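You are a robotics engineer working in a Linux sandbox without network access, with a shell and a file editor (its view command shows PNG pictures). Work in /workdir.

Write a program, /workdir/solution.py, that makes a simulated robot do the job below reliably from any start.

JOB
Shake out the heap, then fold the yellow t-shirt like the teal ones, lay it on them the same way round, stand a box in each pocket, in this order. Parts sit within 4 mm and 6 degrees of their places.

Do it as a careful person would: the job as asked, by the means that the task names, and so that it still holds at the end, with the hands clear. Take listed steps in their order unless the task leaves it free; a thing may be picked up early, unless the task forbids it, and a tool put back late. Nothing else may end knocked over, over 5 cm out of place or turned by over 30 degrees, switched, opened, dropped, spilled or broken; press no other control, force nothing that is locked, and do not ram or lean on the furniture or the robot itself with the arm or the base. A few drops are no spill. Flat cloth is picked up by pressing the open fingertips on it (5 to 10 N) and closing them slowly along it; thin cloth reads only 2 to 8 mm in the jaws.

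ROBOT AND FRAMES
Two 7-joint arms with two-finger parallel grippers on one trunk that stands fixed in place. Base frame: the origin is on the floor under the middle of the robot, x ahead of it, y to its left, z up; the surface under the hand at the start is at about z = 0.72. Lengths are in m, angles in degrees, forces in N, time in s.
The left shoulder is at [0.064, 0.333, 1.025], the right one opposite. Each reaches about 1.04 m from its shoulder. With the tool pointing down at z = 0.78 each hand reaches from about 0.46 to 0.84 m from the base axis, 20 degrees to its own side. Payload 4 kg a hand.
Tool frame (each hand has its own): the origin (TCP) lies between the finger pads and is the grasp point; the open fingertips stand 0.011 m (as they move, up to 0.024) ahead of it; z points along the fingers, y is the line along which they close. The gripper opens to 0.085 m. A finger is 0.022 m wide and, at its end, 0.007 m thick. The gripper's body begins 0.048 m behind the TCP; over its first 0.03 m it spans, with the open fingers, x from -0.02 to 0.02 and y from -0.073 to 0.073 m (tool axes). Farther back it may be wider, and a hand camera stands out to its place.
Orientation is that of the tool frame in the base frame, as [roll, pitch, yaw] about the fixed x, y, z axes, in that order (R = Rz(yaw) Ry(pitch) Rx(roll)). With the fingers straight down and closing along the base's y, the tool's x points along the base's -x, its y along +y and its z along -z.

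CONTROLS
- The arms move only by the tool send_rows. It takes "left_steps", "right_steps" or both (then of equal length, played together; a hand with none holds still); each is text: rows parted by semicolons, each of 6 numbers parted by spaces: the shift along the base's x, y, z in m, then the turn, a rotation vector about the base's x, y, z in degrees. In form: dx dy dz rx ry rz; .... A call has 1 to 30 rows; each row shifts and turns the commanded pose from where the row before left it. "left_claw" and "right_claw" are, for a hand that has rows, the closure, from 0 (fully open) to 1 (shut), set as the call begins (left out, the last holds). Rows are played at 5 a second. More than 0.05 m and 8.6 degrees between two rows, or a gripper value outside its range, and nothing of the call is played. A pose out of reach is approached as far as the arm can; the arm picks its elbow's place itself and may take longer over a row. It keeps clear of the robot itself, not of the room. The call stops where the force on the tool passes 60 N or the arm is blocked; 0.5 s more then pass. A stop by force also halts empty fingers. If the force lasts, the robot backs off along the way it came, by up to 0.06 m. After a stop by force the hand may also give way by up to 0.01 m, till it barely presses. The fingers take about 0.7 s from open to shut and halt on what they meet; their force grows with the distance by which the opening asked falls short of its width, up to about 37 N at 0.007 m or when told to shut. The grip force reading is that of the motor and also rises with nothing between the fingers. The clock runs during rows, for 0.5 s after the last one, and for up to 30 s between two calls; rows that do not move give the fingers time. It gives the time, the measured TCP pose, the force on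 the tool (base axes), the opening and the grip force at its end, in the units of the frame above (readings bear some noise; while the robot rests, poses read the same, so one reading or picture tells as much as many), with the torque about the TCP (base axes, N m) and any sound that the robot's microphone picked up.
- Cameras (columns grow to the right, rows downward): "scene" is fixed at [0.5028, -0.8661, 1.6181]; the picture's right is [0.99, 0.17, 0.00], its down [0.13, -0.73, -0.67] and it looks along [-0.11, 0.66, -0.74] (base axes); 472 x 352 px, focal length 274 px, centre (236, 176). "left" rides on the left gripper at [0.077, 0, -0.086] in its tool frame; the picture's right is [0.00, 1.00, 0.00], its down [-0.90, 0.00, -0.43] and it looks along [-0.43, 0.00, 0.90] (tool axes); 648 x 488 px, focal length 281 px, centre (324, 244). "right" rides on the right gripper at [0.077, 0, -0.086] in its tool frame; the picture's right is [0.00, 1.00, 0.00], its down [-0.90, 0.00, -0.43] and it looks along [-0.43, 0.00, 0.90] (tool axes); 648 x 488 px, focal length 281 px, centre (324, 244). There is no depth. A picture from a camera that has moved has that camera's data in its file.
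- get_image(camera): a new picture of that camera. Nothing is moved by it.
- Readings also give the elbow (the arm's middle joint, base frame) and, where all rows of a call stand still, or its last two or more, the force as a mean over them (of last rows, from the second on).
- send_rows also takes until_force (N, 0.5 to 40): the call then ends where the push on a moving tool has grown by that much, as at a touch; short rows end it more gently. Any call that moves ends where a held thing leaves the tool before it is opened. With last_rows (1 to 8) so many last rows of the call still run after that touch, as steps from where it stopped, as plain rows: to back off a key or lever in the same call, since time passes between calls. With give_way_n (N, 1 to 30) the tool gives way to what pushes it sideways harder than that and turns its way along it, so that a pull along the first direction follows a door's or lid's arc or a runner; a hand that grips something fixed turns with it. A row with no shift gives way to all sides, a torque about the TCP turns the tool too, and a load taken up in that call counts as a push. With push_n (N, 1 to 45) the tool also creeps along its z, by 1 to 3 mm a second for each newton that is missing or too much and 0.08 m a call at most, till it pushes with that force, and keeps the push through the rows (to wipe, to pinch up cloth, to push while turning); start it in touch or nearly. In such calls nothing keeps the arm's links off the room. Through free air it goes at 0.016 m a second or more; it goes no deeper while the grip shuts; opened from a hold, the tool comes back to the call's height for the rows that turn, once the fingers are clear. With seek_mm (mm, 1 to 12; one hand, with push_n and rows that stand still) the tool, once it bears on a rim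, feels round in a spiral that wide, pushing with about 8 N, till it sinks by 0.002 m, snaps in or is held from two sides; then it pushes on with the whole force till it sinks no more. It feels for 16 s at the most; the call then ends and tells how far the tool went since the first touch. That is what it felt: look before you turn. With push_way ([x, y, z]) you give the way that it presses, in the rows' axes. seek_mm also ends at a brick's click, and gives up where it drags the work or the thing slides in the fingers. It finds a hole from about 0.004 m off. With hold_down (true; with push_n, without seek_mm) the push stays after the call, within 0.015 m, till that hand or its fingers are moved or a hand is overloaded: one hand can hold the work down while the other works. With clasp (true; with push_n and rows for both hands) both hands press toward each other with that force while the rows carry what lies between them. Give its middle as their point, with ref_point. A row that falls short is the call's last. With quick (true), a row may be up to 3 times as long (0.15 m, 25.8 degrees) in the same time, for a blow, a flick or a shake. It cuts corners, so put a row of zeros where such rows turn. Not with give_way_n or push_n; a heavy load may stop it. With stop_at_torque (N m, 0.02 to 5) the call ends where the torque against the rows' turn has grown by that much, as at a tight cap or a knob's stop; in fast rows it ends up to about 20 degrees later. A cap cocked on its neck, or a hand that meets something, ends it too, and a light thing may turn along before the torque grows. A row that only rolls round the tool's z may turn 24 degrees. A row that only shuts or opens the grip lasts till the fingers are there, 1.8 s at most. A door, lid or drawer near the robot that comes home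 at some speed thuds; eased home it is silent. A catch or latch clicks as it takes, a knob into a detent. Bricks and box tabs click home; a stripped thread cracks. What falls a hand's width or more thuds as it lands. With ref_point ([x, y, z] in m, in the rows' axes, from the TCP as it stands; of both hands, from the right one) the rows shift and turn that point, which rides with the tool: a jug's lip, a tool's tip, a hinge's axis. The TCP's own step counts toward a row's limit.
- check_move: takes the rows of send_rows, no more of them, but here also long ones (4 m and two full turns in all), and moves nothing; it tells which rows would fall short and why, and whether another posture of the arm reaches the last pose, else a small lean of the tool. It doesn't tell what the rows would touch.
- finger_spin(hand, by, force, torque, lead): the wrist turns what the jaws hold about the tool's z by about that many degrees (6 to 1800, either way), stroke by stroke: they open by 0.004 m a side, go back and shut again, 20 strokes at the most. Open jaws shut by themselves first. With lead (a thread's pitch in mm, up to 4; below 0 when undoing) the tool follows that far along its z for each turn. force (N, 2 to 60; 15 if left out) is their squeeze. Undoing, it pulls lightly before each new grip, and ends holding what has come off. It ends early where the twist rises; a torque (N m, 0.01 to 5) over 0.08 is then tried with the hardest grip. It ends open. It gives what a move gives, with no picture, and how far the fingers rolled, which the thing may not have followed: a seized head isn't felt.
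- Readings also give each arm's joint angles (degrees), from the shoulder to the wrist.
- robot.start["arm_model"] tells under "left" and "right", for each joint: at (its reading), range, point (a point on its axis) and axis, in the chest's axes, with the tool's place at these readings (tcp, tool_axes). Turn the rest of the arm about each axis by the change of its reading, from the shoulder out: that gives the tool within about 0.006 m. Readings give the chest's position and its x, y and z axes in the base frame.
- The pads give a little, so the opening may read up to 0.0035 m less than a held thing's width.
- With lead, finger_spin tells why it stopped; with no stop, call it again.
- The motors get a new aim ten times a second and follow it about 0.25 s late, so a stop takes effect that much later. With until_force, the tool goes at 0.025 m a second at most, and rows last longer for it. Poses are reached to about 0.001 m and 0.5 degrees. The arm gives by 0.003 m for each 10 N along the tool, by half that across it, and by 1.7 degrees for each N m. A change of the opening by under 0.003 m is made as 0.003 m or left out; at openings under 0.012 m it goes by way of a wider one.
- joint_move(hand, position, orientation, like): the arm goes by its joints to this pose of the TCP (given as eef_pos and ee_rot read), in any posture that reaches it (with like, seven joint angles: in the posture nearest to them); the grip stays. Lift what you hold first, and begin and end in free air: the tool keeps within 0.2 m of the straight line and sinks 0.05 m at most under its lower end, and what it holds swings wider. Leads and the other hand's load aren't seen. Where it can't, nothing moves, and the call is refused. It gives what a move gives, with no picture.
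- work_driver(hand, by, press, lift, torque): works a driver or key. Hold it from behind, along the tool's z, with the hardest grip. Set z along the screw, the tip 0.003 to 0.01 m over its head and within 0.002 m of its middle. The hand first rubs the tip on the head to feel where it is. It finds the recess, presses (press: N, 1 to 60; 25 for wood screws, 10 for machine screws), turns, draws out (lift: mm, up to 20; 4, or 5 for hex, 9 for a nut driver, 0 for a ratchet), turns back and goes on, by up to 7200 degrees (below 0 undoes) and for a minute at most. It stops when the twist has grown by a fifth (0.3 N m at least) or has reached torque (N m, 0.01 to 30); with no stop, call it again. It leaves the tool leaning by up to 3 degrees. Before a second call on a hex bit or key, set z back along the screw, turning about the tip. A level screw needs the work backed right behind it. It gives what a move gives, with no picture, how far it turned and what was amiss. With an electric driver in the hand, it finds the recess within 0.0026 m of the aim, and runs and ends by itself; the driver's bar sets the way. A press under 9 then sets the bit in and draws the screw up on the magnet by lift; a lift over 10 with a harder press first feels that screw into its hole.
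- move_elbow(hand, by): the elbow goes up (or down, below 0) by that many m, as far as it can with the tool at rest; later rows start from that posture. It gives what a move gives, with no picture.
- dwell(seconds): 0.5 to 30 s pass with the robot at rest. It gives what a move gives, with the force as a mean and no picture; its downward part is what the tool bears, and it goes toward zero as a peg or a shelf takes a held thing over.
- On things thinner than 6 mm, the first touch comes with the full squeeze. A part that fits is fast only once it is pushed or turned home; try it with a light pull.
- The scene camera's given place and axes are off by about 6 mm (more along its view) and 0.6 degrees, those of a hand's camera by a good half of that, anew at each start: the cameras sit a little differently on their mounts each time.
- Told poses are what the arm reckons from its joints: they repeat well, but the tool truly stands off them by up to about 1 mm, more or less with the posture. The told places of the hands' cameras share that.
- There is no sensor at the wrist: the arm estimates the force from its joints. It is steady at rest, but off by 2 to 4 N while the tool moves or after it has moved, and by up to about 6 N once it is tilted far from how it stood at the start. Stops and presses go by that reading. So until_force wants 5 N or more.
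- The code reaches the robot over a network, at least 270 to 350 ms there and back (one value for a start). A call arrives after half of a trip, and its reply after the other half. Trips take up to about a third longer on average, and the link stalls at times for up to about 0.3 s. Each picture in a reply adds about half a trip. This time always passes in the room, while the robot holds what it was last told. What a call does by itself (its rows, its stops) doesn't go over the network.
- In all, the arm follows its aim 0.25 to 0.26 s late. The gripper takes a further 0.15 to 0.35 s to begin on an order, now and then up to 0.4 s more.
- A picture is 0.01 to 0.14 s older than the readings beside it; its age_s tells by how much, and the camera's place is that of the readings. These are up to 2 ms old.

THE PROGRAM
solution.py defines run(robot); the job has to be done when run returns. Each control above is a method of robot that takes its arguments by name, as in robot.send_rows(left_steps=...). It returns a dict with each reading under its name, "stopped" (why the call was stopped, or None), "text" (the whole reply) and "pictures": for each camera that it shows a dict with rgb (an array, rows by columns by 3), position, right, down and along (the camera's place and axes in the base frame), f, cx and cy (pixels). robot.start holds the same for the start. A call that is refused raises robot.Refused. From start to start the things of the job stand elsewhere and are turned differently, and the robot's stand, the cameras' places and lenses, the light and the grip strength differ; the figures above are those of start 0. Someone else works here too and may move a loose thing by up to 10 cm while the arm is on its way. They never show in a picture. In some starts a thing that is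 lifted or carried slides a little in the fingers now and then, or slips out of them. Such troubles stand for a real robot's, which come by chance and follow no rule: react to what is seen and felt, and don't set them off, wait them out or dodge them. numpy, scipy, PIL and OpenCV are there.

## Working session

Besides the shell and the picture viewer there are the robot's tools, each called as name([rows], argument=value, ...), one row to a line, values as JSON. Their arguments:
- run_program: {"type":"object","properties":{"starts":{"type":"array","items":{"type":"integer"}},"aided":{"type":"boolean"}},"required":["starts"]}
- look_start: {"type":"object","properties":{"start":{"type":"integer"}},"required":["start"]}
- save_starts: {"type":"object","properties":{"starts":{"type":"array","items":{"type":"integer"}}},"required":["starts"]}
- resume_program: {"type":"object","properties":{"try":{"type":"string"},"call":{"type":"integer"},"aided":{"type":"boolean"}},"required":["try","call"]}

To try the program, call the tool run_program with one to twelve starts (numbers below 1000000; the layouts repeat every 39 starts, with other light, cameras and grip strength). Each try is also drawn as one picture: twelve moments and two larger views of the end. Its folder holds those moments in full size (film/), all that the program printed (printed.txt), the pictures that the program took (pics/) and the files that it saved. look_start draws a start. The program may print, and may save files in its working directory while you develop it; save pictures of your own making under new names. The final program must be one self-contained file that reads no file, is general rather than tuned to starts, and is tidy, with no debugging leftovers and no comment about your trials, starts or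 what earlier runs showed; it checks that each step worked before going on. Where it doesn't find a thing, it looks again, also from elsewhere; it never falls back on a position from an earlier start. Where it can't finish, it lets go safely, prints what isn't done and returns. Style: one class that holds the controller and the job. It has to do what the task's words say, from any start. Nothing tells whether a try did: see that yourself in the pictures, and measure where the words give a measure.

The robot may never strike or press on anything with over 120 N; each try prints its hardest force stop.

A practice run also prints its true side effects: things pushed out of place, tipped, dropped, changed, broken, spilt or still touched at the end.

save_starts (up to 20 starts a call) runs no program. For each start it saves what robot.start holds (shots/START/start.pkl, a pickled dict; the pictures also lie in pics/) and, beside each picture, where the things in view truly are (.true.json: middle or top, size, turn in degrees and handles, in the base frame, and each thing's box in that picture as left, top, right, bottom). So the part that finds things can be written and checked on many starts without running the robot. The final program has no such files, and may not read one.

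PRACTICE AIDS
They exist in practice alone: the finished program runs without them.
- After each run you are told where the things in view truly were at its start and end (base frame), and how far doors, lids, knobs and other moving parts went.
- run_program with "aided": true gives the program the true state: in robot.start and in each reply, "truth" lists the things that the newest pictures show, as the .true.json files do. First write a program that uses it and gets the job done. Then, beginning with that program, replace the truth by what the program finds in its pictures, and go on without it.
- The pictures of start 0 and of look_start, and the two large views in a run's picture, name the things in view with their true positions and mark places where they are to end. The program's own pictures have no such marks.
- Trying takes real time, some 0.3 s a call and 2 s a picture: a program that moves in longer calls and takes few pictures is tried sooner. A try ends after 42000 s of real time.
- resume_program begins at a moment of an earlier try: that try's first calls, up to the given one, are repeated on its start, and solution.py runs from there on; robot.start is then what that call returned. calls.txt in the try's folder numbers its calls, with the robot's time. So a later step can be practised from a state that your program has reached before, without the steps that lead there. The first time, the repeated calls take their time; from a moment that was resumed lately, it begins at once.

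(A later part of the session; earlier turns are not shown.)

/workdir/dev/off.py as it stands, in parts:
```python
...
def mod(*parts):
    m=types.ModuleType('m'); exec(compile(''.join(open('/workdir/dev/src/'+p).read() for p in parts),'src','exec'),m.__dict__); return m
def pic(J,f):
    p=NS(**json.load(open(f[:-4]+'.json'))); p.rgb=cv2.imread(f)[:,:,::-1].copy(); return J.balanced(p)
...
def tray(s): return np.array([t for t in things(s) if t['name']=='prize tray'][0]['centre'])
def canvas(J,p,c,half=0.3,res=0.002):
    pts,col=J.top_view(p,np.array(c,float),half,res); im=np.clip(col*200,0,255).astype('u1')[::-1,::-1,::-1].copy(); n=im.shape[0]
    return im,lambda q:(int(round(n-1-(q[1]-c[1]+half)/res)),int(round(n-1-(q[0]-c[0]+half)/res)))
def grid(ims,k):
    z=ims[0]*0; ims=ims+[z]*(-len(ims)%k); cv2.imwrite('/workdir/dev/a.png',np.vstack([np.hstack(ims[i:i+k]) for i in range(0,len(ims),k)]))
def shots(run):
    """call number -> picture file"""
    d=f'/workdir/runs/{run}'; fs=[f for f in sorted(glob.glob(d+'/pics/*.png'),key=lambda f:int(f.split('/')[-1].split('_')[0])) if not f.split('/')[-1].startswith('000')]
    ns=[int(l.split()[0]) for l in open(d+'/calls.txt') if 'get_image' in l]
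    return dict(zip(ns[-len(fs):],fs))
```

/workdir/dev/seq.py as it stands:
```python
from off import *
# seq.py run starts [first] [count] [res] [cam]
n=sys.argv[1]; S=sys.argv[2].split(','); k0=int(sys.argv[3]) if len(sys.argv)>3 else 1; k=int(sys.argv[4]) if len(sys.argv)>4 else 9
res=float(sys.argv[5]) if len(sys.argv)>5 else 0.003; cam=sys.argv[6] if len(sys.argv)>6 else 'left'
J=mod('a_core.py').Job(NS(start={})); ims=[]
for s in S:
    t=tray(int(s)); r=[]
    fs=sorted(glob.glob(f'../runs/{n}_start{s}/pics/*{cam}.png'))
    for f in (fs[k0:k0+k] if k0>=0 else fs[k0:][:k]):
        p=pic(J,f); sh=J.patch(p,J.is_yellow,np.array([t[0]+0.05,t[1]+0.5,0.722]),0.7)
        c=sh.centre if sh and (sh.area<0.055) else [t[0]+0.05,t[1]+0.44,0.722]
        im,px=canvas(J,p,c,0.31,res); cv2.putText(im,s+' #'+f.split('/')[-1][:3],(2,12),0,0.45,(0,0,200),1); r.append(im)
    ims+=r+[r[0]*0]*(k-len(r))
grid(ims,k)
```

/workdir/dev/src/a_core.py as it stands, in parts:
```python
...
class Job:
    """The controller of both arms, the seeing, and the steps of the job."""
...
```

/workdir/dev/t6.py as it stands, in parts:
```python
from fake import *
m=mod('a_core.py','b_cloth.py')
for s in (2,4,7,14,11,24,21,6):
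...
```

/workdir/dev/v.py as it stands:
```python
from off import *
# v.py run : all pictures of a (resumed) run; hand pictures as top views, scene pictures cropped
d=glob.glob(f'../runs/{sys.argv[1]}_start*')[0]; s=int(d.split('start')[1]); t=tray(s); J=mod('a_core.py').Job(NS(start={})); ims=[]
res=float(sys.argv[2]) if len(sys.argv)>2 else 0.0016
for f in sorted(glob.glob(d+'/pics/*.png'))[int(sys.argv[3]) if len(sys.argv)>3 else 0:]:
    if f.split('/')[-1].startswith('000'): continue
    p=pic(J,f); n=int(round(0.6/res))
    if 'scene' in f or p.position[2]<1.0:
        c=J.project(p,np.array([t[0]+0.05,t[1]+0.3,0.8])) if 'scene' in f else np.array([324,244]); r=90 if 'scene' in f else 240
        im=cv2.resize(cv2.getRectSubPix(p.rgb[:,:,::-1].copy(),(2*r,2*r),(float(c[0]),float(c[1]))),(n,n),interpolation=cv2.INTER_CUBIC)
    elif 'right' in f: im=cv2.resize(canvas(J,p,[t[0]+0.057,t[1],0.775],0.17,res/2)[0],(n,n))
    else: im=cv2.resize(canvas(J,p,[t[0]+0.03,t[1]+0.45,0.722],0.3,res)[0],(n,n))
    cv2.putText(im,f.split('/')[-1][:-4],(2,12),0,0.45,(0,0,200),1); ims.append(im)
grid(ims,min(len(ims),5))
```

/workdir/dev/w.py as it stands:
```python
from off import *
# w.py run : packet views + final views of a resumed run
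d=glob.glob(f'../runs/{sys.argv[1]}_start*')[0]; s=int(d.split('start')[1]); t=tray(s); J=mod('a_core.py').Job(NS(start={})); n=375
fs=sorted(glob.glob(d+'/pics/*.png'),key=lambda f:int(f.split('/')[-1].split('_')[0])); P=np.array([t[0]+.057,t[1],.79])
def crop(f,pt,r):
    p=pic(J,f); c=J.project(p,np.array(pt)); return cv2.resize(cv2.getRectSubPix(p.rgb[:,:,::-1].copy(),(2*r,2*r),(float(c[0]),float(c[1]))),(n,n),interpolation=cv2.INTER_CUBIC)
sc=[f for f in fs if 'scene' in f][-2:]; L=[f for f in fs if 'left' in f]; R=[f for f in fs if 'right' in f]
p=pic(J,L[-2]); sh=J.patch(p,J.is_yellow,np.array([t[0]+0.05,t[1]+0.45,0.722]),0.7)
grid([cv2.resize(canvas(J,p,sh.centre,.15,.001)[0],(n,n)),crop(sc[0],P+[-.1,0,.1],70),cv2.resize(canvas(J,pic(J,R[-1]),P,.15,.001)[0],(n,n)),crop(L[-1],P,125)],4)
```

resume_program(try="019_start7", call=57, aided=true)

```text
start 7: the program ran to its end; ended at 267 s after 34 calls; force stops 0; side effects: none; picture: runs/024_start7/film.png
truly, at the start (base frame, m): yellow t-shirt middle [0.708, 0.423, 0.752], its own corners (two of the hem, then the upper outer ends) [[0.705, 0.343, 0.721], [0.704, 0.416, 0.721], [0.811, 0.463, 0.721], [0.626, 0.375, 0.721]], the middle of its top edge [0.739, 0.504, 0.725], 20% lying open; wafer cube box middle [0.27, -0.57, 0.756], turned -13.0 degrees; wafer cube box middle [0.358, -0.609, 0.757], turned 75.0 degrees; wafer cube box middle [0.536, -0.608, 0.757], turned 72.0 degrees; wafer cube box middle [0.44, -0.68, 0.737], turned -170.0 degrees; wafer cube box middle [0.635, -0.583, 0.755], turned 21.0 degrees; cubes board middle [0.45, -0.575, 0.723], turned -90.0 degrees; folded teal t-shirt middle [0.517, -0.378, 0.755], turned -90.0 degrees; folded teal t-shirt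 middle [0.52, -0.382, 0.734], turned -90.0 degrees; prize tray middle [0.46, -0.38, 0.733], turned -90.0 degrees; strawberry wafer multipack middle [0.801, -0.606, 0.977], turned 87.0 degrees; pandan wafer multipack middle [0.801, -0.609, 0.889], turned 87.0 degrees; left full carton flap middle [0.534, -0.905, 1.122], turned to 243.0 degrees (shut 0.0, open 190.0); near empty carton flap middle [0.779, -0.285, 1.004], turned to 212.0 degrees (shut 0.0, open 190.0); strawberry wafer multipack middle [0.867, -0.608, 0.977], turned 87.0 degrees; strawberry wafer multipack middle [0.867, -0.615, 0.889], turned 87.0 degrees
truly, at the end (base frame, m): yellow t-shirt middle [0.496, -0.38, 0.778], its own corners (two of the hem, then the upper outer ends) [[0.577, -0.343, 0.781], [0.58, -0.436, 0.774], [0.512, -0.387, 0.77], [0.503, -0.336, 0.775]], the middle of its top edge [0.588, -0.369, 0.768], 28% lying open; wafer cube box middle [0.27, -0.57, 0.756], turned -13.0 degrees; wafer cube box middle [0.358, -0.609, 0.757], turned 75.0 degrees; wafer cube box middle [0.536, -0.608, 0.757], turned 72.0 degrees; wafer cube box middle [0.44, -0.68, 0.737], turned -170.0 degrees; wafer cube box middle [0.635, -0.583, 0.755], turned 21.0 degrees; folded teal t-shirt middle [0.517, -0.378, 0.755], turned -90.0 degrees; barcode reader middle [0.34, 0.44, 0.742], turned -30.0 degrees; prize tray middle [0.46, -0.38, 0.733], turned -90.0 degrees; orange wafer pack middle [0.352, 0.638, 0.752], turned 3.0 degrees; folded teal t-shirt middle [0.52, -0.382, 0.734], turned -90.0 degrees; strawberry wafer pack middle [0.52, 0.585, 0.731], turned -86.0 degrees; chocolate wafer pack middle [0.35, 0.64, 0.731], turned -2.0 degrees; near empty carton flap middle [0.779, -0.285, 1.004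], turned to 212.0 degrees (shut 0.0, open 190.0); cubes board middle [0.45, -0.575, 0.723], turned -90.0 degrees; sponge middle [0.65, 0.64, 0.736], turned -20.0 degrees
truly, parts that move: left full carton flap turns from 0 (shut) to 190 (open) degrees: 243 at the start, 243 to 243 on the way, 243 at the end; near empty carton flap turns from 0 (shut) to 190 (open) degrees: 212 at the start, 212 to 212 on the way, 212 at the end; barcode reader clear key slides from 0 (shut) to 2 (open) mm: -0 at the start, -0 to -0 on the way, -0 at the end; barcode reader power key slides from 0 (shut) to 2 (open) mm: -0 at the start, -0 to -0 on the way, -0 at the end; cardboard liner flap turns from 0 (shut) to 93 (open) degrees: 93 at the start, 93 to 93 on the way, 93 at the end
```

```bash
cd /workdir/dev; cat ../runs/024_start7/log.txt; python3 v.py 024 0.0012 2; cp a.png b.png; python3 w.py 024
```

```text
  #2 pic left open 0.55 top 0.759 mid [0.534, 0.087, 0.728] size [0.197 0.409] neck [0.729, 0.083, 0.722]
#3 t=177 press | l [707, 166, 747, -90, 0, 6] F[0, -1, 3] gap 0.0348 j[-10, 4, -104, 61] | r [710, 11, 748, 90, 0, 12] F[-2, -1, 4] gap 0.0351 j[24, -36, -102, 73]
#5 t=184 pinched | l [706, 166, 757, -90, 0, 6] F[1, 0, 0] gap 0.0035 j[-10, 3, -104, 62] | r [710, 11, 758, 90, 0, 12] F[-1, -1, -1] gap 0.0029 j[24, -36, -102, 74]
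#6 t=188 half | l [323, 163, 766, -90, 15, -3] F[0, -1, 0] gap 0.0035 j[24, 13, -147, -3] | r [322, 14, 767, 90, -15, 6] F[-1, 0, 1] gap 0.0023 j[26, -42, -108, 10]
reset right [ 70. -16.  64. 108.  18.  64. -11.]
  #11 pic left open 0.29 top 0.757 mid [0.412, 0.088, 0.733] size [0.199 0.201] neck [0.309, 0.079, 0.724]
#11 t=202 hem -0.000
#11 t=202 v -0.010 0.208 u+ [99, 101, 101, 101, 103] u- [98, 96, 98, 98, 96]
#11 t=202 packet namespace(origin=array([0.40478942, 0.09113372, 0.723     ]), up=array([-0.99990994, -0.01342088,  0.        ]), across=array([ 0.01342088, -0.99990994,  0.        ]), length=0.21696148812770844, width=0.20119160413742065, filled=np.float64(0.9341403166104739))
#13 t=207 spin [0.5, -2.1, 5.5]
#14 t=213 spun [0.7, 0.0, 8.8]
  #17 pic left open 0.29 top 0.757 mid [0.401, 0.002, 0.732] size [0.186 0.195] neck [0.504, 0.014, 0.723]
#17 t=219 packet namespace(origin=array([0.40606993, 0.00380671, 0.723     ]), up=array([0.99920403, 0.03989113, 0.        ]), across=array([-0.03989113,  0.99920403,  0.        ]), length=0.2155960351228714, width=0.20435018837451935, filled=np.float64(0.9298843758677191))
  #19 pic right open 0.29 top 0.757 mid [0.401, 0.002, 0.732] size [0.186 0.195] neck [0.504, 0.014, 0.723]
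#19 t=221 pile namespace(middle=array([ 0.51647484, -0.37751263,  0.766     ]), up=array([0.99997411, 0.00719528, 0.        ]), length=0.2195269763469696, width=0.180172398686409)
#19 t=221 shoulders {1: np.float64(0.09548475850060457), -1: np.float64(0.09473599568508748)} -0.001 crease -0.108 hem 0.100
#20 t=227 press | l [472, 76, 749, -88, 0, 6] F[-1, -1, 8] gap 0.0403 j[-17, 14, -133, 30] | r [478, -66, 750, 92, 0, 6] F[-2, -1, 8] gap 0.0403 j[-8, 1, -118, 32]
#22 t=232 pinched | l [472, 77, 758, -88, 0, 6] F[0, -1, 0] gap 0.0075 j[-17, 13, -132, 31] | r [478, -66, 758, 92, 0, 6] F[0, 0, 0] gap 0.0107 j[-8, 0, -118, 33]
  #24 pic scene open 0.1 top 1.007 mid [0.388, -0.383, 0.913] size [0.065 0.157] neck [0.417, -0.369, 0.977]
#25 t=241 laid | l [562, -300, 805, -90, 9, 18] F[-2, -2, 0] gap 0.0072 j[-22, 18, -144, 58] | r [566, -450, 803, 90, 0, 6] F[-3, -1, 1] gap 0.0104 j[8, -15, -62, 50]
  #26 pic scene open 0.26 top 0.808 mid [0.496, -0.38, 0.778] size [0.187 0.182] neck [0.581, -0.367, 0.771] [[0.579, -0.469, 0.776], [0.576, -0.282, 0.787], [0.394, -0.286, 0.773], [0.402, -0.487, 0.783]]
  #31 pic right open 0.28 top 0.803 mid [0.496, -0.38, 0.778] size [0.189 0.202] neck [0.588, -0.369, 0.768] [[0.597, -0.469, 0.776], [0.595, -0.28, 0.791], [0.393, -0.287, 0.771], [0.401, -0.487, 0.78]]
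#31 t=254 on pile [-16.  -4.  15.] turn 2 0.217 0.207 0.93
  #33 pic left open 0.28 top 0.803 mid [0.496, -0.38, 0.778] size [0.189 0.202] neck [0.588, -0.369, 0.768] [[0.597, -0.469, 0.776], [0.595, -0.28, 0.791], [0.393, -0.287, 0.771], [0.401, -0.487, 0.78]]
```

View /workdir/dev/a.png

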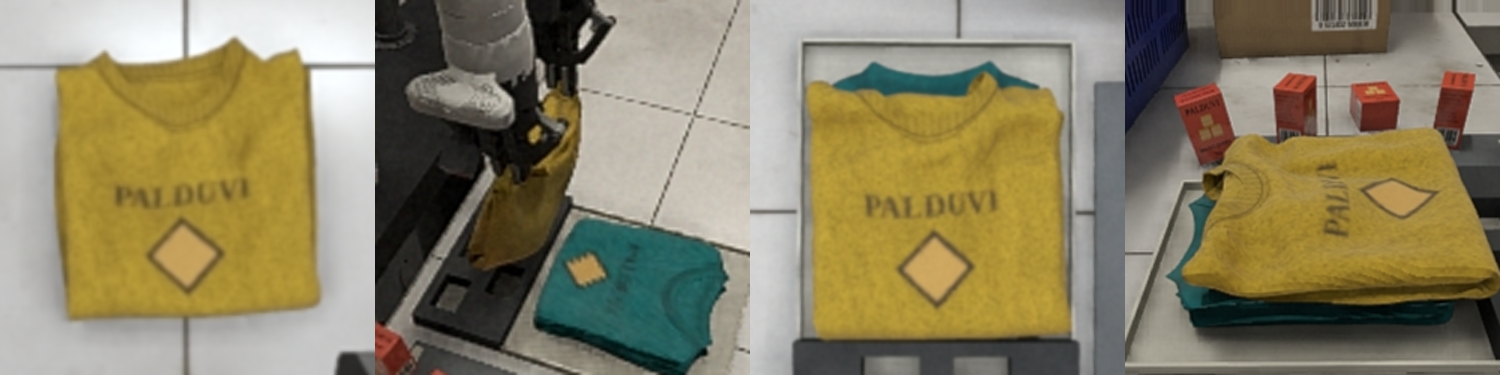

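```bash
cd /workdir/dev; cp src/b_cloth.py b_cloth_024.py; python3 seq.py 019 11,24,25,27,14,2,26 1 8 0.0033; for s in 11 24 25 27 14 2 26; do echo == $s; grep -E "state|flat|FAILED|did not|slipped|stopped" ../runs/019_start$s/log.txt | cut -c1-150 | head -10; done; sed -n '/def lay_by_hem/,/^$/p' src_018/b_cloth.py
```

```text
== 11
#8 t=24 state last=None area=0.028 up=None 
#18 t=55 state last=drag area=0.049 up=None 
#31 t=95 state last=lay area=0.075 up=None 
#42 t=131 state last=drag area=0.050 up=None 
#55 t=166 state last=lay area=0.073 up=False neck=0.0012 
#66 t=202 state last=drag area=0.056 up=True neck=0.0040 
#79 t=240 state last=lay area=0.070 up=None 
#90 t=276 state last=drag area=0.047 up=None 
FAILED the shirt would not lie flat
  #208 !! [] stopped in row 4 (right hand): the held thing left the tool; the commanded pose is now the [-34, 23, 12, 73, -4, 85, 4] [-28, 36, -17, 89
== 24
#8 t=23 state last=None area=0.029 up=None 
#18 t=56 state last=drag area=0.049 up=None 
#31 t=93 state last=lay area=0.074 up=None 
#42 t=126 state last=drag area=0.057 up=None 
#55 t=161 state last=lay area=0.046 up=None 
#66 t=195 state last=drag area=0.052 up=None 
#79 t=233 state last=lay area=0.062 up=None 
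#90 t=270 state last=drag area=0.043 up=None 
FAILED the shirt would not lie flat
== 25
#8 t=23 state last=None area=0.030 up=None 
#18 t=52 state last=drag area=0.055 up=None 
#31 t=87 state last=lay area=0.084 up=None 
#42 t=120 state last=drag area=0.050 up=None 
#55 t=157 state last=lay area=0.082 up=False neck=0.0014 
#66 t=192 state last=drag area=0.051 up=None 
#79 t=225 state last=lay area=0.108 up=True neck=0.0012 
#89 t=253 state last=drag area=0.053 up=None 
FAILED the shirt would not lie flat
== 27
#8 t=23 state last=None area=0.029 up=None 
#18 t=57 state last=drag area=0.054 up=None 
#31 t=92 state last=lay area=0.085 up=True neck=0.0013 
#41 t=120 state last=drag area=0.059 up=True neck=0.0018 
#54 t=159 state last=lay area=0.039 up=None 
#65 t=194 state last=drag area=0.052 up=None 
#78 t=228 state last=lay area=0.069 up=None 
#89 t=265 state last=drag area=0.061 up=None 
FAILED the shirt would not lie flat
== 14
#8 t=24 state last=None area=0.028 up=None 
#18 t=55 state last=drag area=0.051 up=None 
#31 t=93 state last=lay area=0.098 up=None miss=[0.007 0.008] rough=0.002 w=0.318 skew=0.00 cover=0.687
#41 t=122 state last=drag area=0.051 up=None 
#54 t=162 state last=lay area=0.094 up=False neck=0.0009 miss=[0.007 0.01 ] rough=0.002 w=0.317 skew=0.02 cover=0.685
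#54 t=162 flat across=-0.004 length=0.300 reach=-0.246 0.253
#62 t=184 state last=draw area=0.138 up=False neck=0.0012 miss=[0.006 0.008] rough=0.002 w=0.317 skew=0.01 cover=0.994
#62 t=184 flat across=-0.005 length=0.421 reach=-0.240 0.241
== 2
#8 t=26 state last=None area=0.029 up=None 
#18 t=56 state last=drag area=0.057 up=None 
#31 t=89 state last=lay area=0.090 up=True miss=[0.007 0.022] rough=0.003 w=0.304 skew=0.01 cover=0.660
#42 t=126 state last=drag area=0.047 up=None 
#55 t=165 state last=lay area=0.088 up=False neck=0.0011 
#65 t=198 state last=drag area=0.047 up=None 
#78 t=237 state last=lay area=0.061 up=None 
#89 t=278 state last=drag area=0.050 up=None 
FAILED the shirt would not lie flat
== 26
#8 t=26 state last=None area=0.029 up=None 
#18 t=58 state last=drag area=0.058 up=True neck=0.0034 
#31 t=94 state last=lay area=0.092 up=False neck=0.0011 miss=[0.009 0.009] rough=0.004 w=0.319 skew=0.00 cover=0.670
#31 t=94 flat across=-0.001 length=0.293 reach=-0.254 0.215
#39 t=115 state last=draw area=0.140 up=None miss=[0.008 0.008] rough=0.003 w=0.322 skew=0.00 cover=0.996
#49 t=146 state last=drag area=0.055 up=None 
#62 t=185 state last=lay area=0.081 up=None 
#73 t=220 state last=drag area=0.051 up=None 
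#86 t=259 state last=lay area=0.066 up=None 
FAILED the shirt would not lie flat
    def lay_by_hem(self, hem):
        grasps = []
        for end in hem.ends:
            inward = self.unit(hem.origin - end)
            grasps.append((end + 0.02 * inward + 0.016 * hem.up, self.unit(inward + hem.up)))
        self.hang(grasps, 0.47, width=0.28)
        self.lay([(0.36, 0.47), (0.39, 0.42), (0.08, 0.06), (0.01, 0.012)])
        self.release(dict.fromkeys(HANDS, -0.025 * X))
```

View /workdir/dev/a.png

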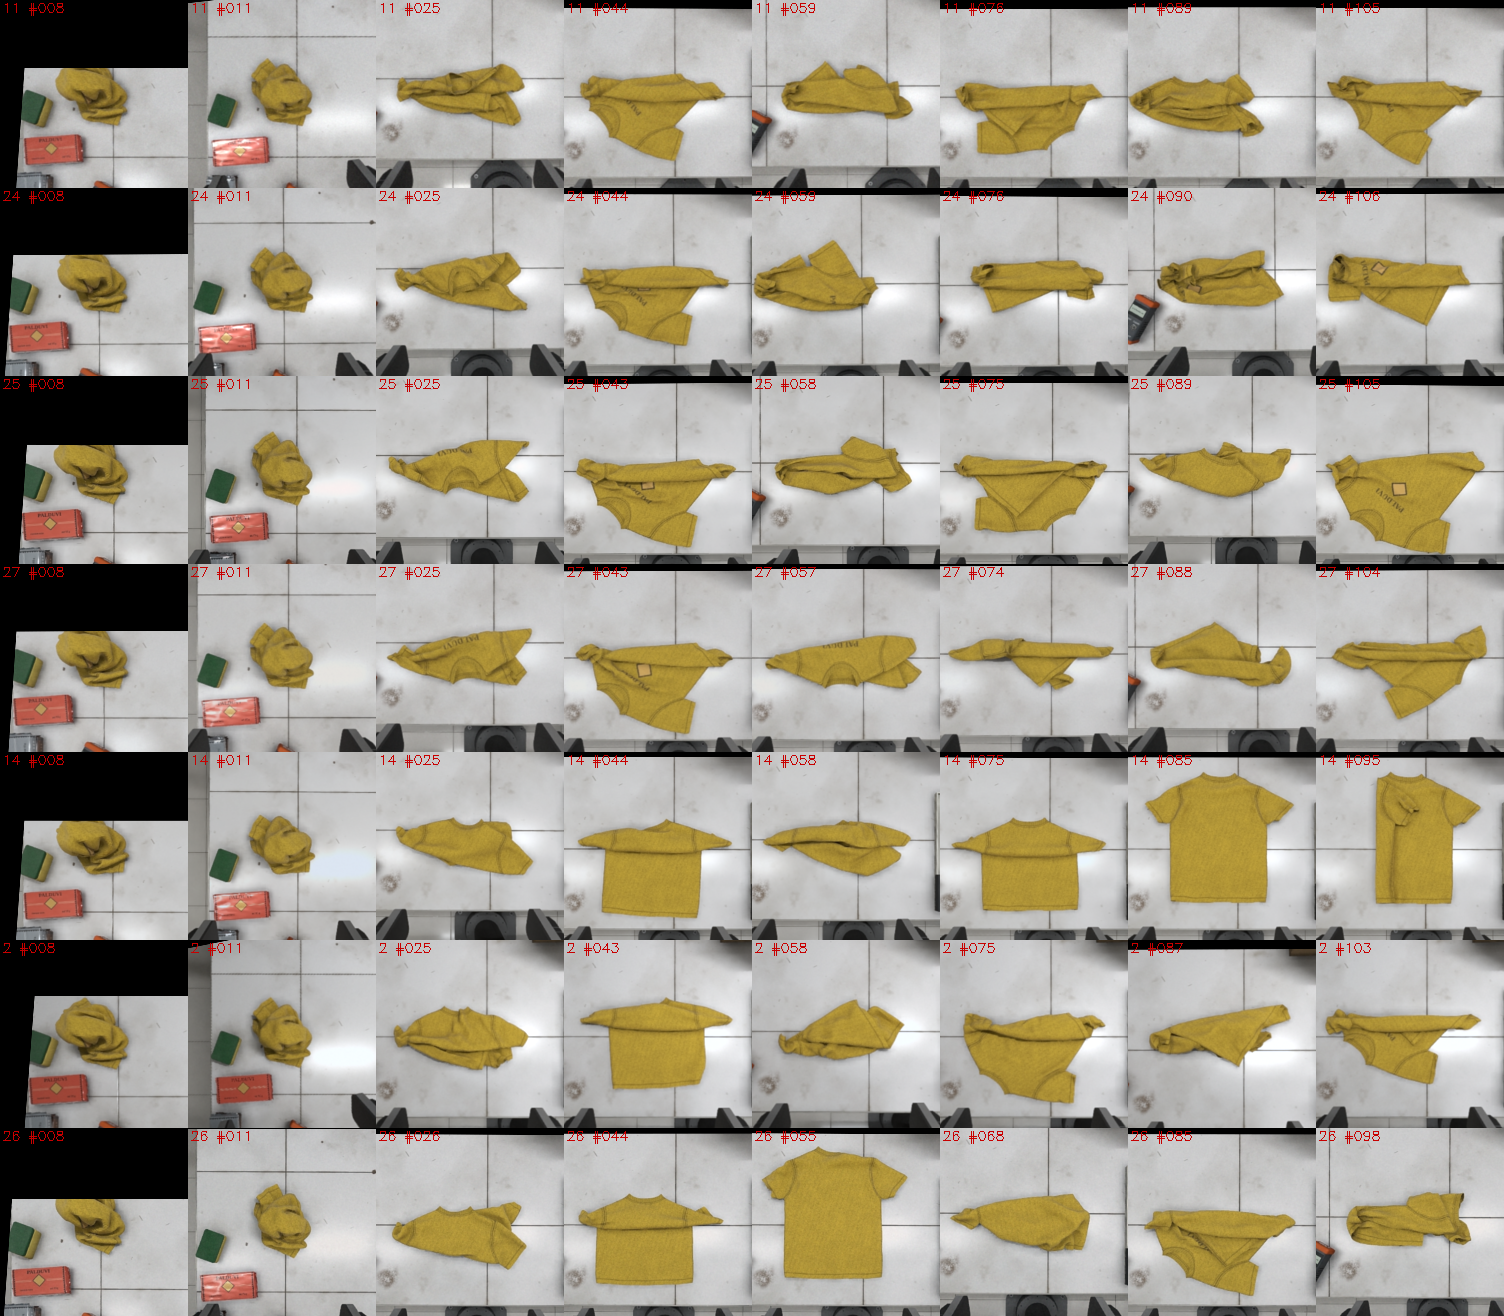

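```bash
cd /workdir/dev; grep -nE "on pile|calib|pockets|^box|!!|FAILED|^the |something|reset" ../runs/019_start21/log.txt | cut -c1-210 | tail -32; echo ======; grep -nE "on pile|calib|pockets|^box|!!|FAILED|^the |something|reset|above|sits" ../runs/019_start31/log.txt | cut -c1-190 | tail -64 | grep -v "sits [01]"
```

```text
26:reset right [ -97.   41. -101.   93.   41.   79.   -3.]
45:#78 t=225 on pile [19. -4. 15.] turn -10 0.216 0.198 0.82
48:#84 t=244 on pile [18. -5. 15.] turn -8 0.221 0.198 0.82
50:#96 t=269 calib [  0.2963  -0.58     0.7446 -90.7577] [-0.0019 -0.0032 -0.0059  0.0021  0.0012  0.0092] 0.90
51:#100 t=276 pockets [ 0.0001  0.0001 -0.0002 -0.0184] 0.92
52:box [ 0.306 -0.88   0.736] tilt 88 share 0.94 err [-0.9 -0.3 -1.1] yaw -1 truetilt 90 cost 235 None 0.048 [305, -897, 748, -94, -3, -11] [400, -913, 749, 180, 0, -12]
53:box [ 0.324 -0.776  0.756] tilt 0 share 0.91 err [-0.5 -0.9 -1.2] yaw -1 truetilt 0 cost 7 0 0.034 [324, -776, 782, -93, 0, 1] [353, -621, 779, -91, 0, 0]
60:#141 t=349 pockets [-0.0001  0.0002  0.0005 -0.0028] 0.92
62:box [ 0.306 -0.88   0.736] tilt 88 share 0.98 err [-0.9 -0.2 -1.1] yaw 0 truetilt 90 cost 235 None 0.048 [308, -860, 746, 87, 3, -31] [384, -903, 747, 30, 0, -30]
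63:box [ 0.38  -0.783  0.756] tilt 2 share 1.00 err [-0.9 -0.8 -0.9] yaw -1 truetilt 0 cost 10 1 0.034 [381, -782, 782, -115, -1, 2] [354, -541, 780, -91, 0, 0]
70:#182 t=418 pockets [-0.0001 -0.     -0.0005  0.0322] 0.90
73:box [ 0.306 -0.88   0.735] tilt 90 share 0.99 err [-0.6  0.  -1.8] yaw 0 truetilt 90 cost 141 None 0.048 [306, -896, 747, 87, 2, 12] [322, -903, 767, 60, 0, -78]
74:box [ 0.456 -0.804  0.756] tilt 0 share 0.97 err [-0.4 -0.3 -1. ] yaw 0 truetilt 0 cost 14 2 0.034 [456, -804, 782, 105, 0, 0] [295, -660, 779, -91, 0, 0]
81:#223 t=493 pockets [ 0.      0.0004  0.0001 -0.0289] 0.92
85:box [ 0.307 -0.88   0.735] tilt 90 share 0.90 err [ 0.1 -0.3 -1.7] yaw -1 truetilt 90 cost 140 None 0.048 [306, -897, 747, 86, -1, 12] [322, -902, 767, 60, 0, -78]
86:box [ 0.521 -0.775  0.756] tilt 0 share 1.00 err [-0.5 -0.2 -1.4] yaw 0 truetilt 0 cost 10 3 0.048 [522, -775, 782, 177, 0, 0] [296, -579, 779, 179, 0, 0]
93:#264 t=564 pockets [-0.     -0.0003  0.0004 -0.0505] 0.87
98:box [ 0.307 -0.88   0.736] tilt 89 share 0.89 err [-0.3  0.2 -1.4] yaw 0 truetilt 90 cost 140 None 0.048 [306, -896, 747, 86, 1, 12] [322, -903, 767, 60, 0, -78]
102:#298 t=630 pockets [ 5.1000e-03 -2.4000e-03 -3.0000e-04  2.9948e+00] 0.21
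103:#304 t=638 pockets [-0.0002 -0.0004 -0.0004  0.019 ] 0.91
108:reset right [-100.   22.  -61.   84.   21.   74.   54.]
109:box [ 0.321 -0.909  0.749] tilt 0 share 0.91 err [-0.6 -0.6 -2.1] yaw 0 truetilt 0 cost 15 4 0.048 [322, -909, 775, -121, -1, 0] [297, -467, 779, -178, 0, 0]
116:#340 t=702 pockets [ 0.0001  0.0003  0.     -0.0335] 0.91
======
3:reset left [ -7.  -5. -61.  88.  14.  82. -56.]
27:reset right [ -90.   37. -124.  111.   40.   79.  -40.]
32:reset left [ -82.    3. -142.   89.   21.   83.  -60.]
37:reset left [ -82.    3. -142.   89.   21.   83.  -61.]
43:reset left [-72.  27. -74.  86.  26.  86. -27.]
49:#82 t=253 on pile [ 15. -13.  15.] turn 7 0.220 0.193 0.86
52:#88 t=272 on pile [ 10. -11.  15.] turn 12 0.216 0.202 0.84
54:reset right [-104.  -34.  -81.  138.  -25.   48.  115.]
55:#101 t=303 calib [  0.247   -0.3797   0.7439 -90.803 ] [ 0.0029  0.0012 -0.0002 -0.002  -0.0056  0.0078] 0.90
56:#105 t=310 pockets [-0.0005 -0.0002  0.0004  0.0033] 0.84
57:reset right [ 21. -23.  90. 138.  20.  40. 116.]
58:box [ 0.238 -0.559  0.756] tilt 1 share 0.93 err [ 0.7 -0.8 -1.3] yaw 0 truetilt 0 cost 4 0 0.034 [238, -559, 782, 174, 1, 1] [303, -421, 779, -91, 0, 0]
61:  #130 !! [] stopped in row 4 (right hand): the held thing left the tool; the commanded pose is now the [-36, 13, -14, 88, 3, 80, -3] [-52, 12, -11, 131, 7, 39, 54]
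63:#135 t=362 pockets [0.0009 0.     0.0001 0.075 ] 0.87
64:box [ 0.345 -0.547  0.756] tilt 1 share 0.93 err [ 0.2 -0.6 -1.4] yaw -1 truetilt 0 cost 4 0 0.048 [346, -547, 782, 110, 1, 0] [304, -421, 779, 179, 0, 0]
70:#164 t=411 above 0.0003 off 0.0014 turn 3 0.81 | r [309, -420, 782, -180, 1, 3] F[1, 1, -1] gap 0.0464 j[15, -19, 39, 18]
71:#170 t=419 pockets [-0.0006 -0.0003  0.0002 -0.1083] 0.82
73:reset right [ 21.  21.  64.  85. -15.  75.  43.]
74:box [ 0.417 -0.621  0.755] tilt 0 share 0.96 err [ 1.  -0.5 -1.5] yaw 0 truetilt 0 cost 8 1 0.048 [417, -622, 781, 108, 0, 5] [306, -341, 780, 179, 0, 6]
80:#200 t=471 above 0.0000 off 0.0004 turn 2 0.71 | r [309, -339, 784, 180, 0, 8] F[0, 1, 0] gap 0.0460 j[8, -8, 10, 24]
81:#206 t=480 pockets [ 0.0005  0.0002 -0.0007  0.114 ] 0.86
84:box [ 0.562 -0.553  0.756] tilt 0 share 0.86 err [ 1.   0.5 -1.2] yaw -1 truetilt 0 cost 18 2 0.034 [563, -551, 782, -104, -1, 12] [246, -462, 779, 89, 0, 12]
90:#235 t=533 above 0.0011 off 0.0016 turn 0 0.67 | r [246, -462, 781, 91, 0, 15] F[0, -1, 2] gap 0.0324 j[37, -50, 13, 38]
91:#241 t=545 pockets [-0.     -0.0003 -0.0001  0.0473] 0.82
94:#241 t=545 sits 2 [0.6] 1.1 0.97
95:reset right [-17.  17.  63.  88. -22.  87.  66.]
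96:box [ 0.574 -0.622  0.755] tilt 0 share 0.98 err [ 1.   0.3 -1.6] yaw 0 truetilt 0 cost 18 3 0.048 [574, -619, 781, -105, 0, 12] [250, -380, 779, 179, 0, 12]
102:#271 t=601 above 0.0001 off 0.0041 turn 13 0.48 | r [253, -380, 780, 180, 0, 16] F[1, 2, 0] gap 0.0464 j[-2, 8, 3, 28]
106:#276 t=609 above 0.0005 off 0.0014 turn 0 0.62 | r [253, -380, 780, 180, 0, 15] F[1, -1, -2] gap 0.0464 j[-3, 9, 2, 26]
107:#282 t=618 pockets [-0.0001  0.0001  0.0003 -0.0669] 0.75
110:#282 t=618 sits 2 [0.8] 0.4 1.00
111:#282 t=618 sits 3 [0.9] 0.1 1.00
112:FAILED no box is to be seen for the empty pockets
```

View /workdir/runs/019_start21/film.png

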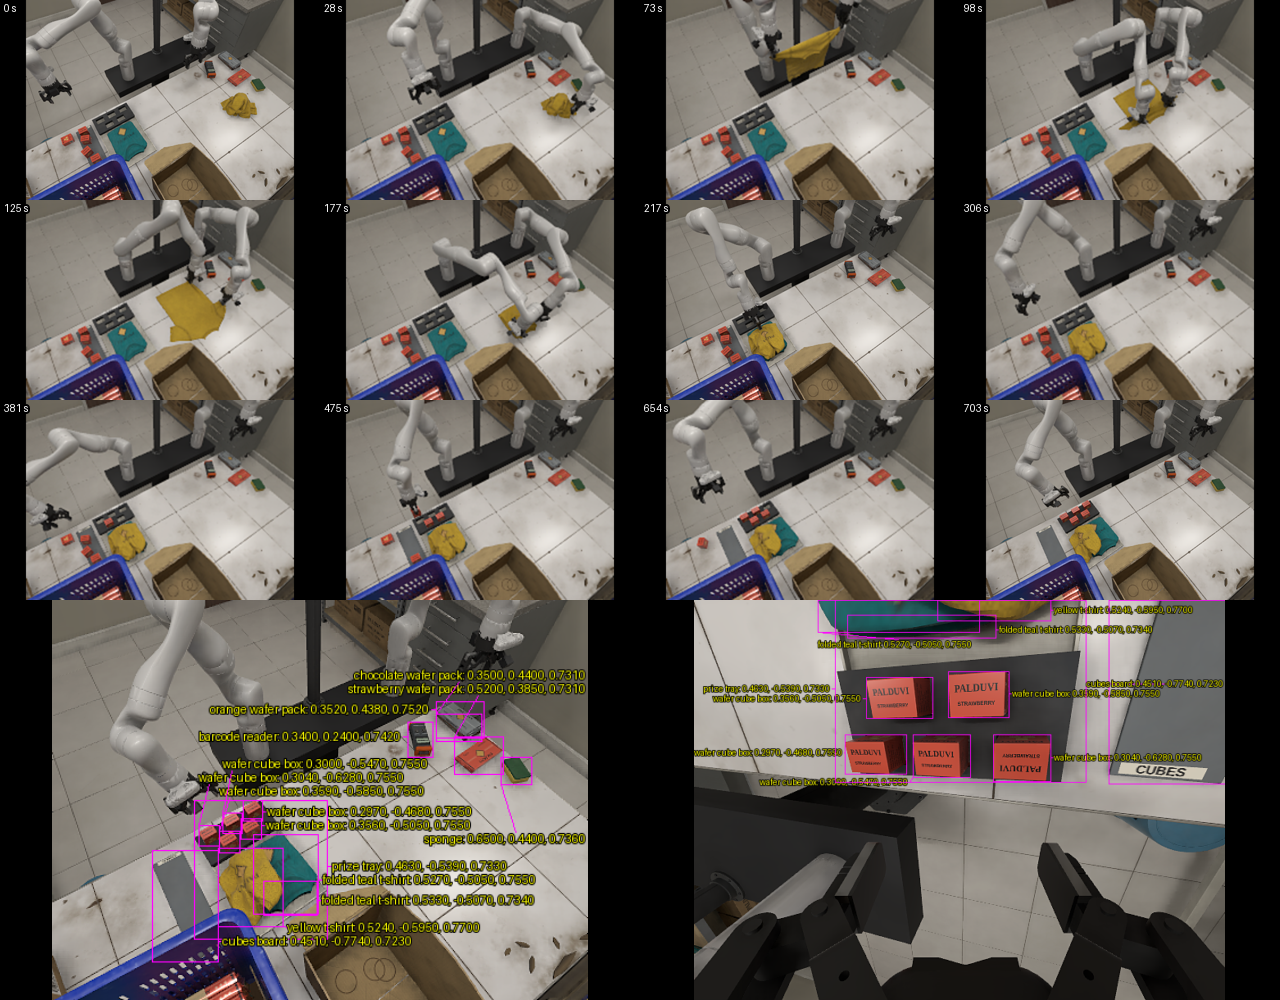

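```bash
cd /workdir/dev; sed -n 58,64p ../runs/019_start31/log.txt | cut -c1-260; sed -n 122,133p ../runs/019_start31/calls.txt | cut -c1-260; grep -h "left the tool" ../runs/01[6-9]_*/log.txt | wc -l; grep -c "left the tool" ../runs/01[6-9]_*/log.txt | grep -v ":0"; grep -c "^#.*hover" ../runs/019_*/log.txt | tr '\n' ' '; sed -n 239,246p src/d_boxes.py | head -0; sed -n '/def ground/,/^$/p' src/d_boxes.py
```

```text
box [ 0.238 -0.559  0.756] tilt 1 share 0.93 err [ 0.7 -0.8 -1.3] yaw 0 truetilt 0 cost 4 0 0.034 [238, -559, 782, 174, 1, 1] [303, -421, 779, -91, 0, 0]
#123 t=345 hover [-1.7  0.5  0.2] 0.87 | r [239, -558, 831, 173, 1, 1] F[0, 0, -1] gap 0.0504 j[-4, 5, 39, 28]
#129 t=354 held [-1.1  1.   3.4] [ 0.  5. -0.] 0.67 err [-1.5  0.5  3.6] tilt 4/1 | r [237, -557, 880, 173, 0, 1] F[-1, 0, -2] gap 0.0316 j[-5, 4, 41, 39]
  #130 !! [] stopped in row 4 (right hand): the held thing left the tool; the commanded pose is now the [-36, 13, -14, 88, 3, 80, -3] [-52, 12, -11, 131, 7, 39, 54]
a move was stopped: stopped in row 4 (right hand): the held thing left the tool; the commanded pose is now the measured one
#135 t=362 pockets [0.0009 0.     0.0001 0.075 ] 0.87
box [ 0.345 -0.547  0.756] tilt 1 share 0.93 err [ 0.2 -0.6 -1.4] yaw -1 truetilt 0 cost 4 0 0.048 [346, -547, 782, 110, 1, 0] [304, -421, 779, 179, 0, 0]
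122 344.6 s send_rows
123 344.9 s get_image
124 346.2 s send_rows
125 348.5 s send_rows
126 350.7 s send_rows
127 352.0 s send_rows
128 353.6 s send_rows
129 353.9 s get_image
130 355.9 s send_rows
131 356.9 s send_rows
132 359.4 s send_rows
133 359.7 s get_image
12
../runs/016_start7/log.txt:1
../runs/018_start26/log.txt:5
../runs/018_start31/log.txt:2
../runs/019_start11/log.txt:2
../runs/019_start31/log.txt:2
../runs/019_start11/log.txt:7 ../runs/019_start14/log.txt:5 ../runs/019_start2/log.txt:6 ../runs/019_start21/log.txt:6 ../runs/019_start24/log.txt:7 ../runs/019_start25/log.txt:5 ../runs/019_start26/log.txt:5 ../runs/019_start27/log.txt:5 ../runs/019_start3/log.txt:6 ../runs/019_start31/log.txt:5 ../runs/019_start6/log.txt:5 ../runs/019_start7/log.txt:6     def ground(self, seated):
        """Points 2 mm apart on the table, the tray, the pile and the boxes that are in their pockets."""
        points = self.pile - [0.35, 0.55, 0] + 0.002 * np.stack([*np.mgrid[:360, :520], np.zeros((360, 520))], -1)
        axes, heights = self.upright(self.block[3]), np.full(points.shape[:2], TABLE)
        things = [(self.at(self.block, 0) + 0.163 * axes[:, 1], (0.25, 0.39), POCKET_RIM), (self.pile, (0.21, 0.25), PILE_TOP + 0.04)]
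        things += [(floor, BOX[:2], SEATED_TOP) for floor in self.pockets(self.block)[seated]]
        for middle, size, top in things:
            heights[(abs((points - middle) @ axes[:, :2]) < np.array(size) / 2).all(-1)] = top
        points[..., 2] = heights
        return points
```

```bash
cd /workdir/dev; grep -l "last=hem" ../runs/*/log.txt; grep -h "last=hem" ../runs/*/log.txt | cut -c1-140 | head -20; echo; grep -h -c "no longer where" ../runs/01[6-9]_*/log.txt | tr '\n' ' '; grep -h -B2 "no longer where" ../runs/01[6-9]_*/log.txt | cut -c1-130 | head -30
```

```text
../runs/010_start14/log.txt
../runs/010_start27/log.txt
../runs/010_start35/log.txt
../runs/010_start38/log.txt
../runs/011_start11/log.txt
../runs/011_start13/log.txt
../runs/011_start14/log.txt
../runs/011_start2/log.txt
../runs/011_start21/log.txt
../runs/011_start25/log.txt
../runs/011_start27/log.txt
../runs/011_start28/log.txt
../runs/011_start6/log.txt
../runs/011_start8/log.txt
../runs/011_start9/log.txt
#42 t=119 state last=hem area=0.134 miss=[0.005 0.003] rough=0.002 w=0.314 skew=0.03 cover=0.993 print=0.000
#42 t=118 state last=hem area=0.137 miss=[0.009 0.004] rough=0.005 w=0.297 skew=0.01 cover=0.999 print=0.000
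#42 t=116 state last=hem area=0.135 miss=[0.005 0.013] rough=0.001 w=0.311 skew=0.03 cover=0.978 print=0.078
#54 t=150 state last=hem area=0.132 miss=[0.015 0.001] rough=0.002 w=0.305 skew=0.00 cover=0.981 print=0.000
#42 t=119 state last=hem area=0.128 miss=[0.006 0.003] rough=0.002 w=0.304 skew=0.02 cover=0.978 print=0.078
#56 t=154 state last=hem area=0.136 miss=[0.004 0.001] rough=0.001 w=0.315 skew=0.02 cover=0.994 print=0.000
#40 t=110 state last=hem area=0.133 miss=[0.012 0.006] rough=0.001 w=0.306 skew=0.02 cover=0.958 print=0.078
#52 t=146 state last=hem area=0.136 neck=0.0021 miss=[0.007 0.001] rough=0.003 w=0.308 skew=0.02 cover=0.987 print=0.079
#40 t=120 state last=hem area=0.127 neck=0.0015 miss=[0.004 0.007] rough=0.002 w=0.305 skew=0.06 cover=0.947 print=0.079
#40 t=116 state last=hem area=0.134 neck=0.0015 miss=[0.008 0.015] rough=0.002 w=0.308 skew=0.03 cover=0.989 print=0.076
#60 t=175 state last=hem area=0.130 miss=[0.001 0.008] rough=0.002 w=0.313 skew=0.06 cover=0.921 print=0.077
#40 t=119 state last=hem area=0.125 neck=0.0025 miss=[0.013 0.006] rough=0.004 w=0.312 skew=0.05 cover=0.972 print=0.079
#40 t=127 state last=hem area=0.128 neck=0.0033 miss=[0.007 0.012] rough=0.002 w=0.304 skew=0.00 cover=0.978 print=0.078
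#60 t=187 state last=hem area=0.132 neck=0.0025 miss=[0.006 0.009] rough=0.002 w=0.304 skew=0.02 cover=0.987 print=0.080
#40 t=114 state last=hem area=0.132 neck=0.0021 miss=[0.006 0.001] rough=0.003 w=0.317 skew=0.03 cover=0.961 print=0.087
#40 t=121 state last=hem area=0.133 miss=[0.004 0.006] rough=0.002 w=0.326 skew=0.02 cover=0.932 print=0.084
#50 t=148 state last=hem area=0.135 neck=0.0017 miss=[0.001 0.006] rough=0.003 w=0.321 skew=0.01 cover=0.979 print=0.082
#40 t=117 state last=hem area=0.136 miss=[0.01 0.01] rough=0.003 w=0.317 skew=0.02 cover=0.995 print=0.081
#52 t=145 state last=hem area=0.139 neck=0.0012 miss=[0.003 0.008] rough=0.001 w=0.319 skew=0.01 cover=1.000 print=0.085
#40 t=120 state last=hem area=0.120 neck=0.0026 miss=[0.002 0.003] rough=0.004 w=0.301 skew=0.03 cover=0.903 print=0.074

0 0 3 0 0 3 0 0 0 0 2 0 0 0 0 0 0 0 0 0 0 0 0 0 0 0 1 0 0 0 box [ 0.488 -0.282  0.757] tilt 0 share 0.53 err [ 6.3 -0.1  0.1] yaw 88 truetilt 0 cost 7 1 0.034 [488, -282, 783, 178, 0, 0] [35
#311 t=494 hover [ 2.4 -4.1  3.7] 0.43 | r [488, -282, 834, 177, 0, 0] F[1, 2, 0] gap 0.0505 j[-15, 13, -21, 41]
the box is no longer where it was
--
box [ 0.488 -0.282  0.757] tilt 0 share 0.52 err [ 6.3 -0.3  0.4] yaw 89 truetilt 0 cost 7 1 0.034 [488, -282, 783, 178, 1, -1] [3
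#333 t=530 hover [ 4.9 -4.6  6. ] 0.53 | r [487, -282, 833, 178, 0, 0] F[-1, 2, -1] gap 0.0505 j[-20, 18, -25, 42]
the box is no longer where it was
--
box [ 0.488 -0.282  0.758] tilt 0 share 0.53 err [ 6.5 -0.2  0.5] yaw 88 truetilt 0 cost 6 0 0.034 [487, -282, 783, 178, 1, -6] [3
#511 t=788 hover [1.7 0.1 2.5] 0.37 | r [486, -281, 833, 178, 0, -6] F[1, 2, -2] gap 0.0505 j[-12, 15, -23, 32]
the box is no longer where it was
--
box [ 0.4   -0.213  0.763] tilt 5 share 0.63 err [ 1.3 -4.9  0.8] yaw -1 truetilt 49 cost 3 1 0.048 [398, -211, 789, 179, 3, -5] [
#568 t=865 hover [ 2.9 -2.   9.7] 0.67 | r [395, -209, 838, 178, 3, -5] F[-1, -2, 1] gap 0.0645 j[-7, 15, -39, 31]
the box is no longer where it was
--
reset right [-47.  -8. -42. 145. -43.  29.  26.]
#591 t=912 hover [-0.4 -8.1 -4.9] 0.91 | r [401, -215, 818, 89, 2, -56] F[-1, -2, -2] gap 0.0504 j[20, 22, -145, 74]
the box is no longer where it was
--
box [ 0.4   -0.213  0.763] tilt 4 share 0.63 err [ 1. -5.  1.] yaw 0 truetilt 49 cost 3 1 0.048 [398, -212, 789, 179, 3, -4] [454,
#613 t=951 hover [ 3.3 -1.9  9.3] 0.67 | r [394, -209, 839, 179, 3, -4] F[-1, -2, 0] gap 0.0645 j[-16, 21, -44, 33]
the box is no longer where it was
--
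box [ 0.54  -0.285  0.757] tilt 0 share 0.91 err [-0.7  0.5 -0.2] yaw 0 truetilt 0 cost 11 3 0.048 [541, -285, 783, 174, 0, 1] [29
#138 t=243 hover [0. 0. 0.] 0.00 | r [542, -284, 832, 174, 0, 1] F[0, 0, 0] gap 0.0645 j[-29, 24, -32, 51]
the box is no longer where it was
--
#347 t=633 held [-6.5 -0.5 -0. ] [  0.1 -17.1   0.4] 0.60 grip 9.5 | r [297, 0, 817, -91, 0, -11] F[-1, 2, 0] gap 0.0321 j[-54, 54
#347 t=633 rim [-1.700e+00  0.000e+00 -1.000e-01  1.477e+02] 0.33 | r [297, 0, 817, -91, 0, -11] F[-1, 2, 0] gap 0.0321 j[-54, 54,
```

```bash
cd /workdir/dev; cat > hv.py <<'E'
from off import *
import re
J=mod('a_core.py').Job(NS(start={})); ims=[]
for f in sorted(glob.glob('../runs/011_*/log.txt')):
    run=f.split('/')[2]; s=int(run.split('start')[1]); t=tray(s); S=shots(run)
    for l in open(f):
        if 'last=hem' in l:
            k=int(l.split()[0][1:]); k=max(q for q in S if q<=k); p=pic(J,S[k]); im,_=canvas(J,p,[t[0]+0.05,t[1]+0.45,0.722],0.3,0.0024); cv2.putText(im,f'{s} #{k}',(2,12),0,0.45,(0,0,200),1); ims.append(im)
grid(ims[:18],6)
E
python3 hv.py
```

```text
(no output)
```

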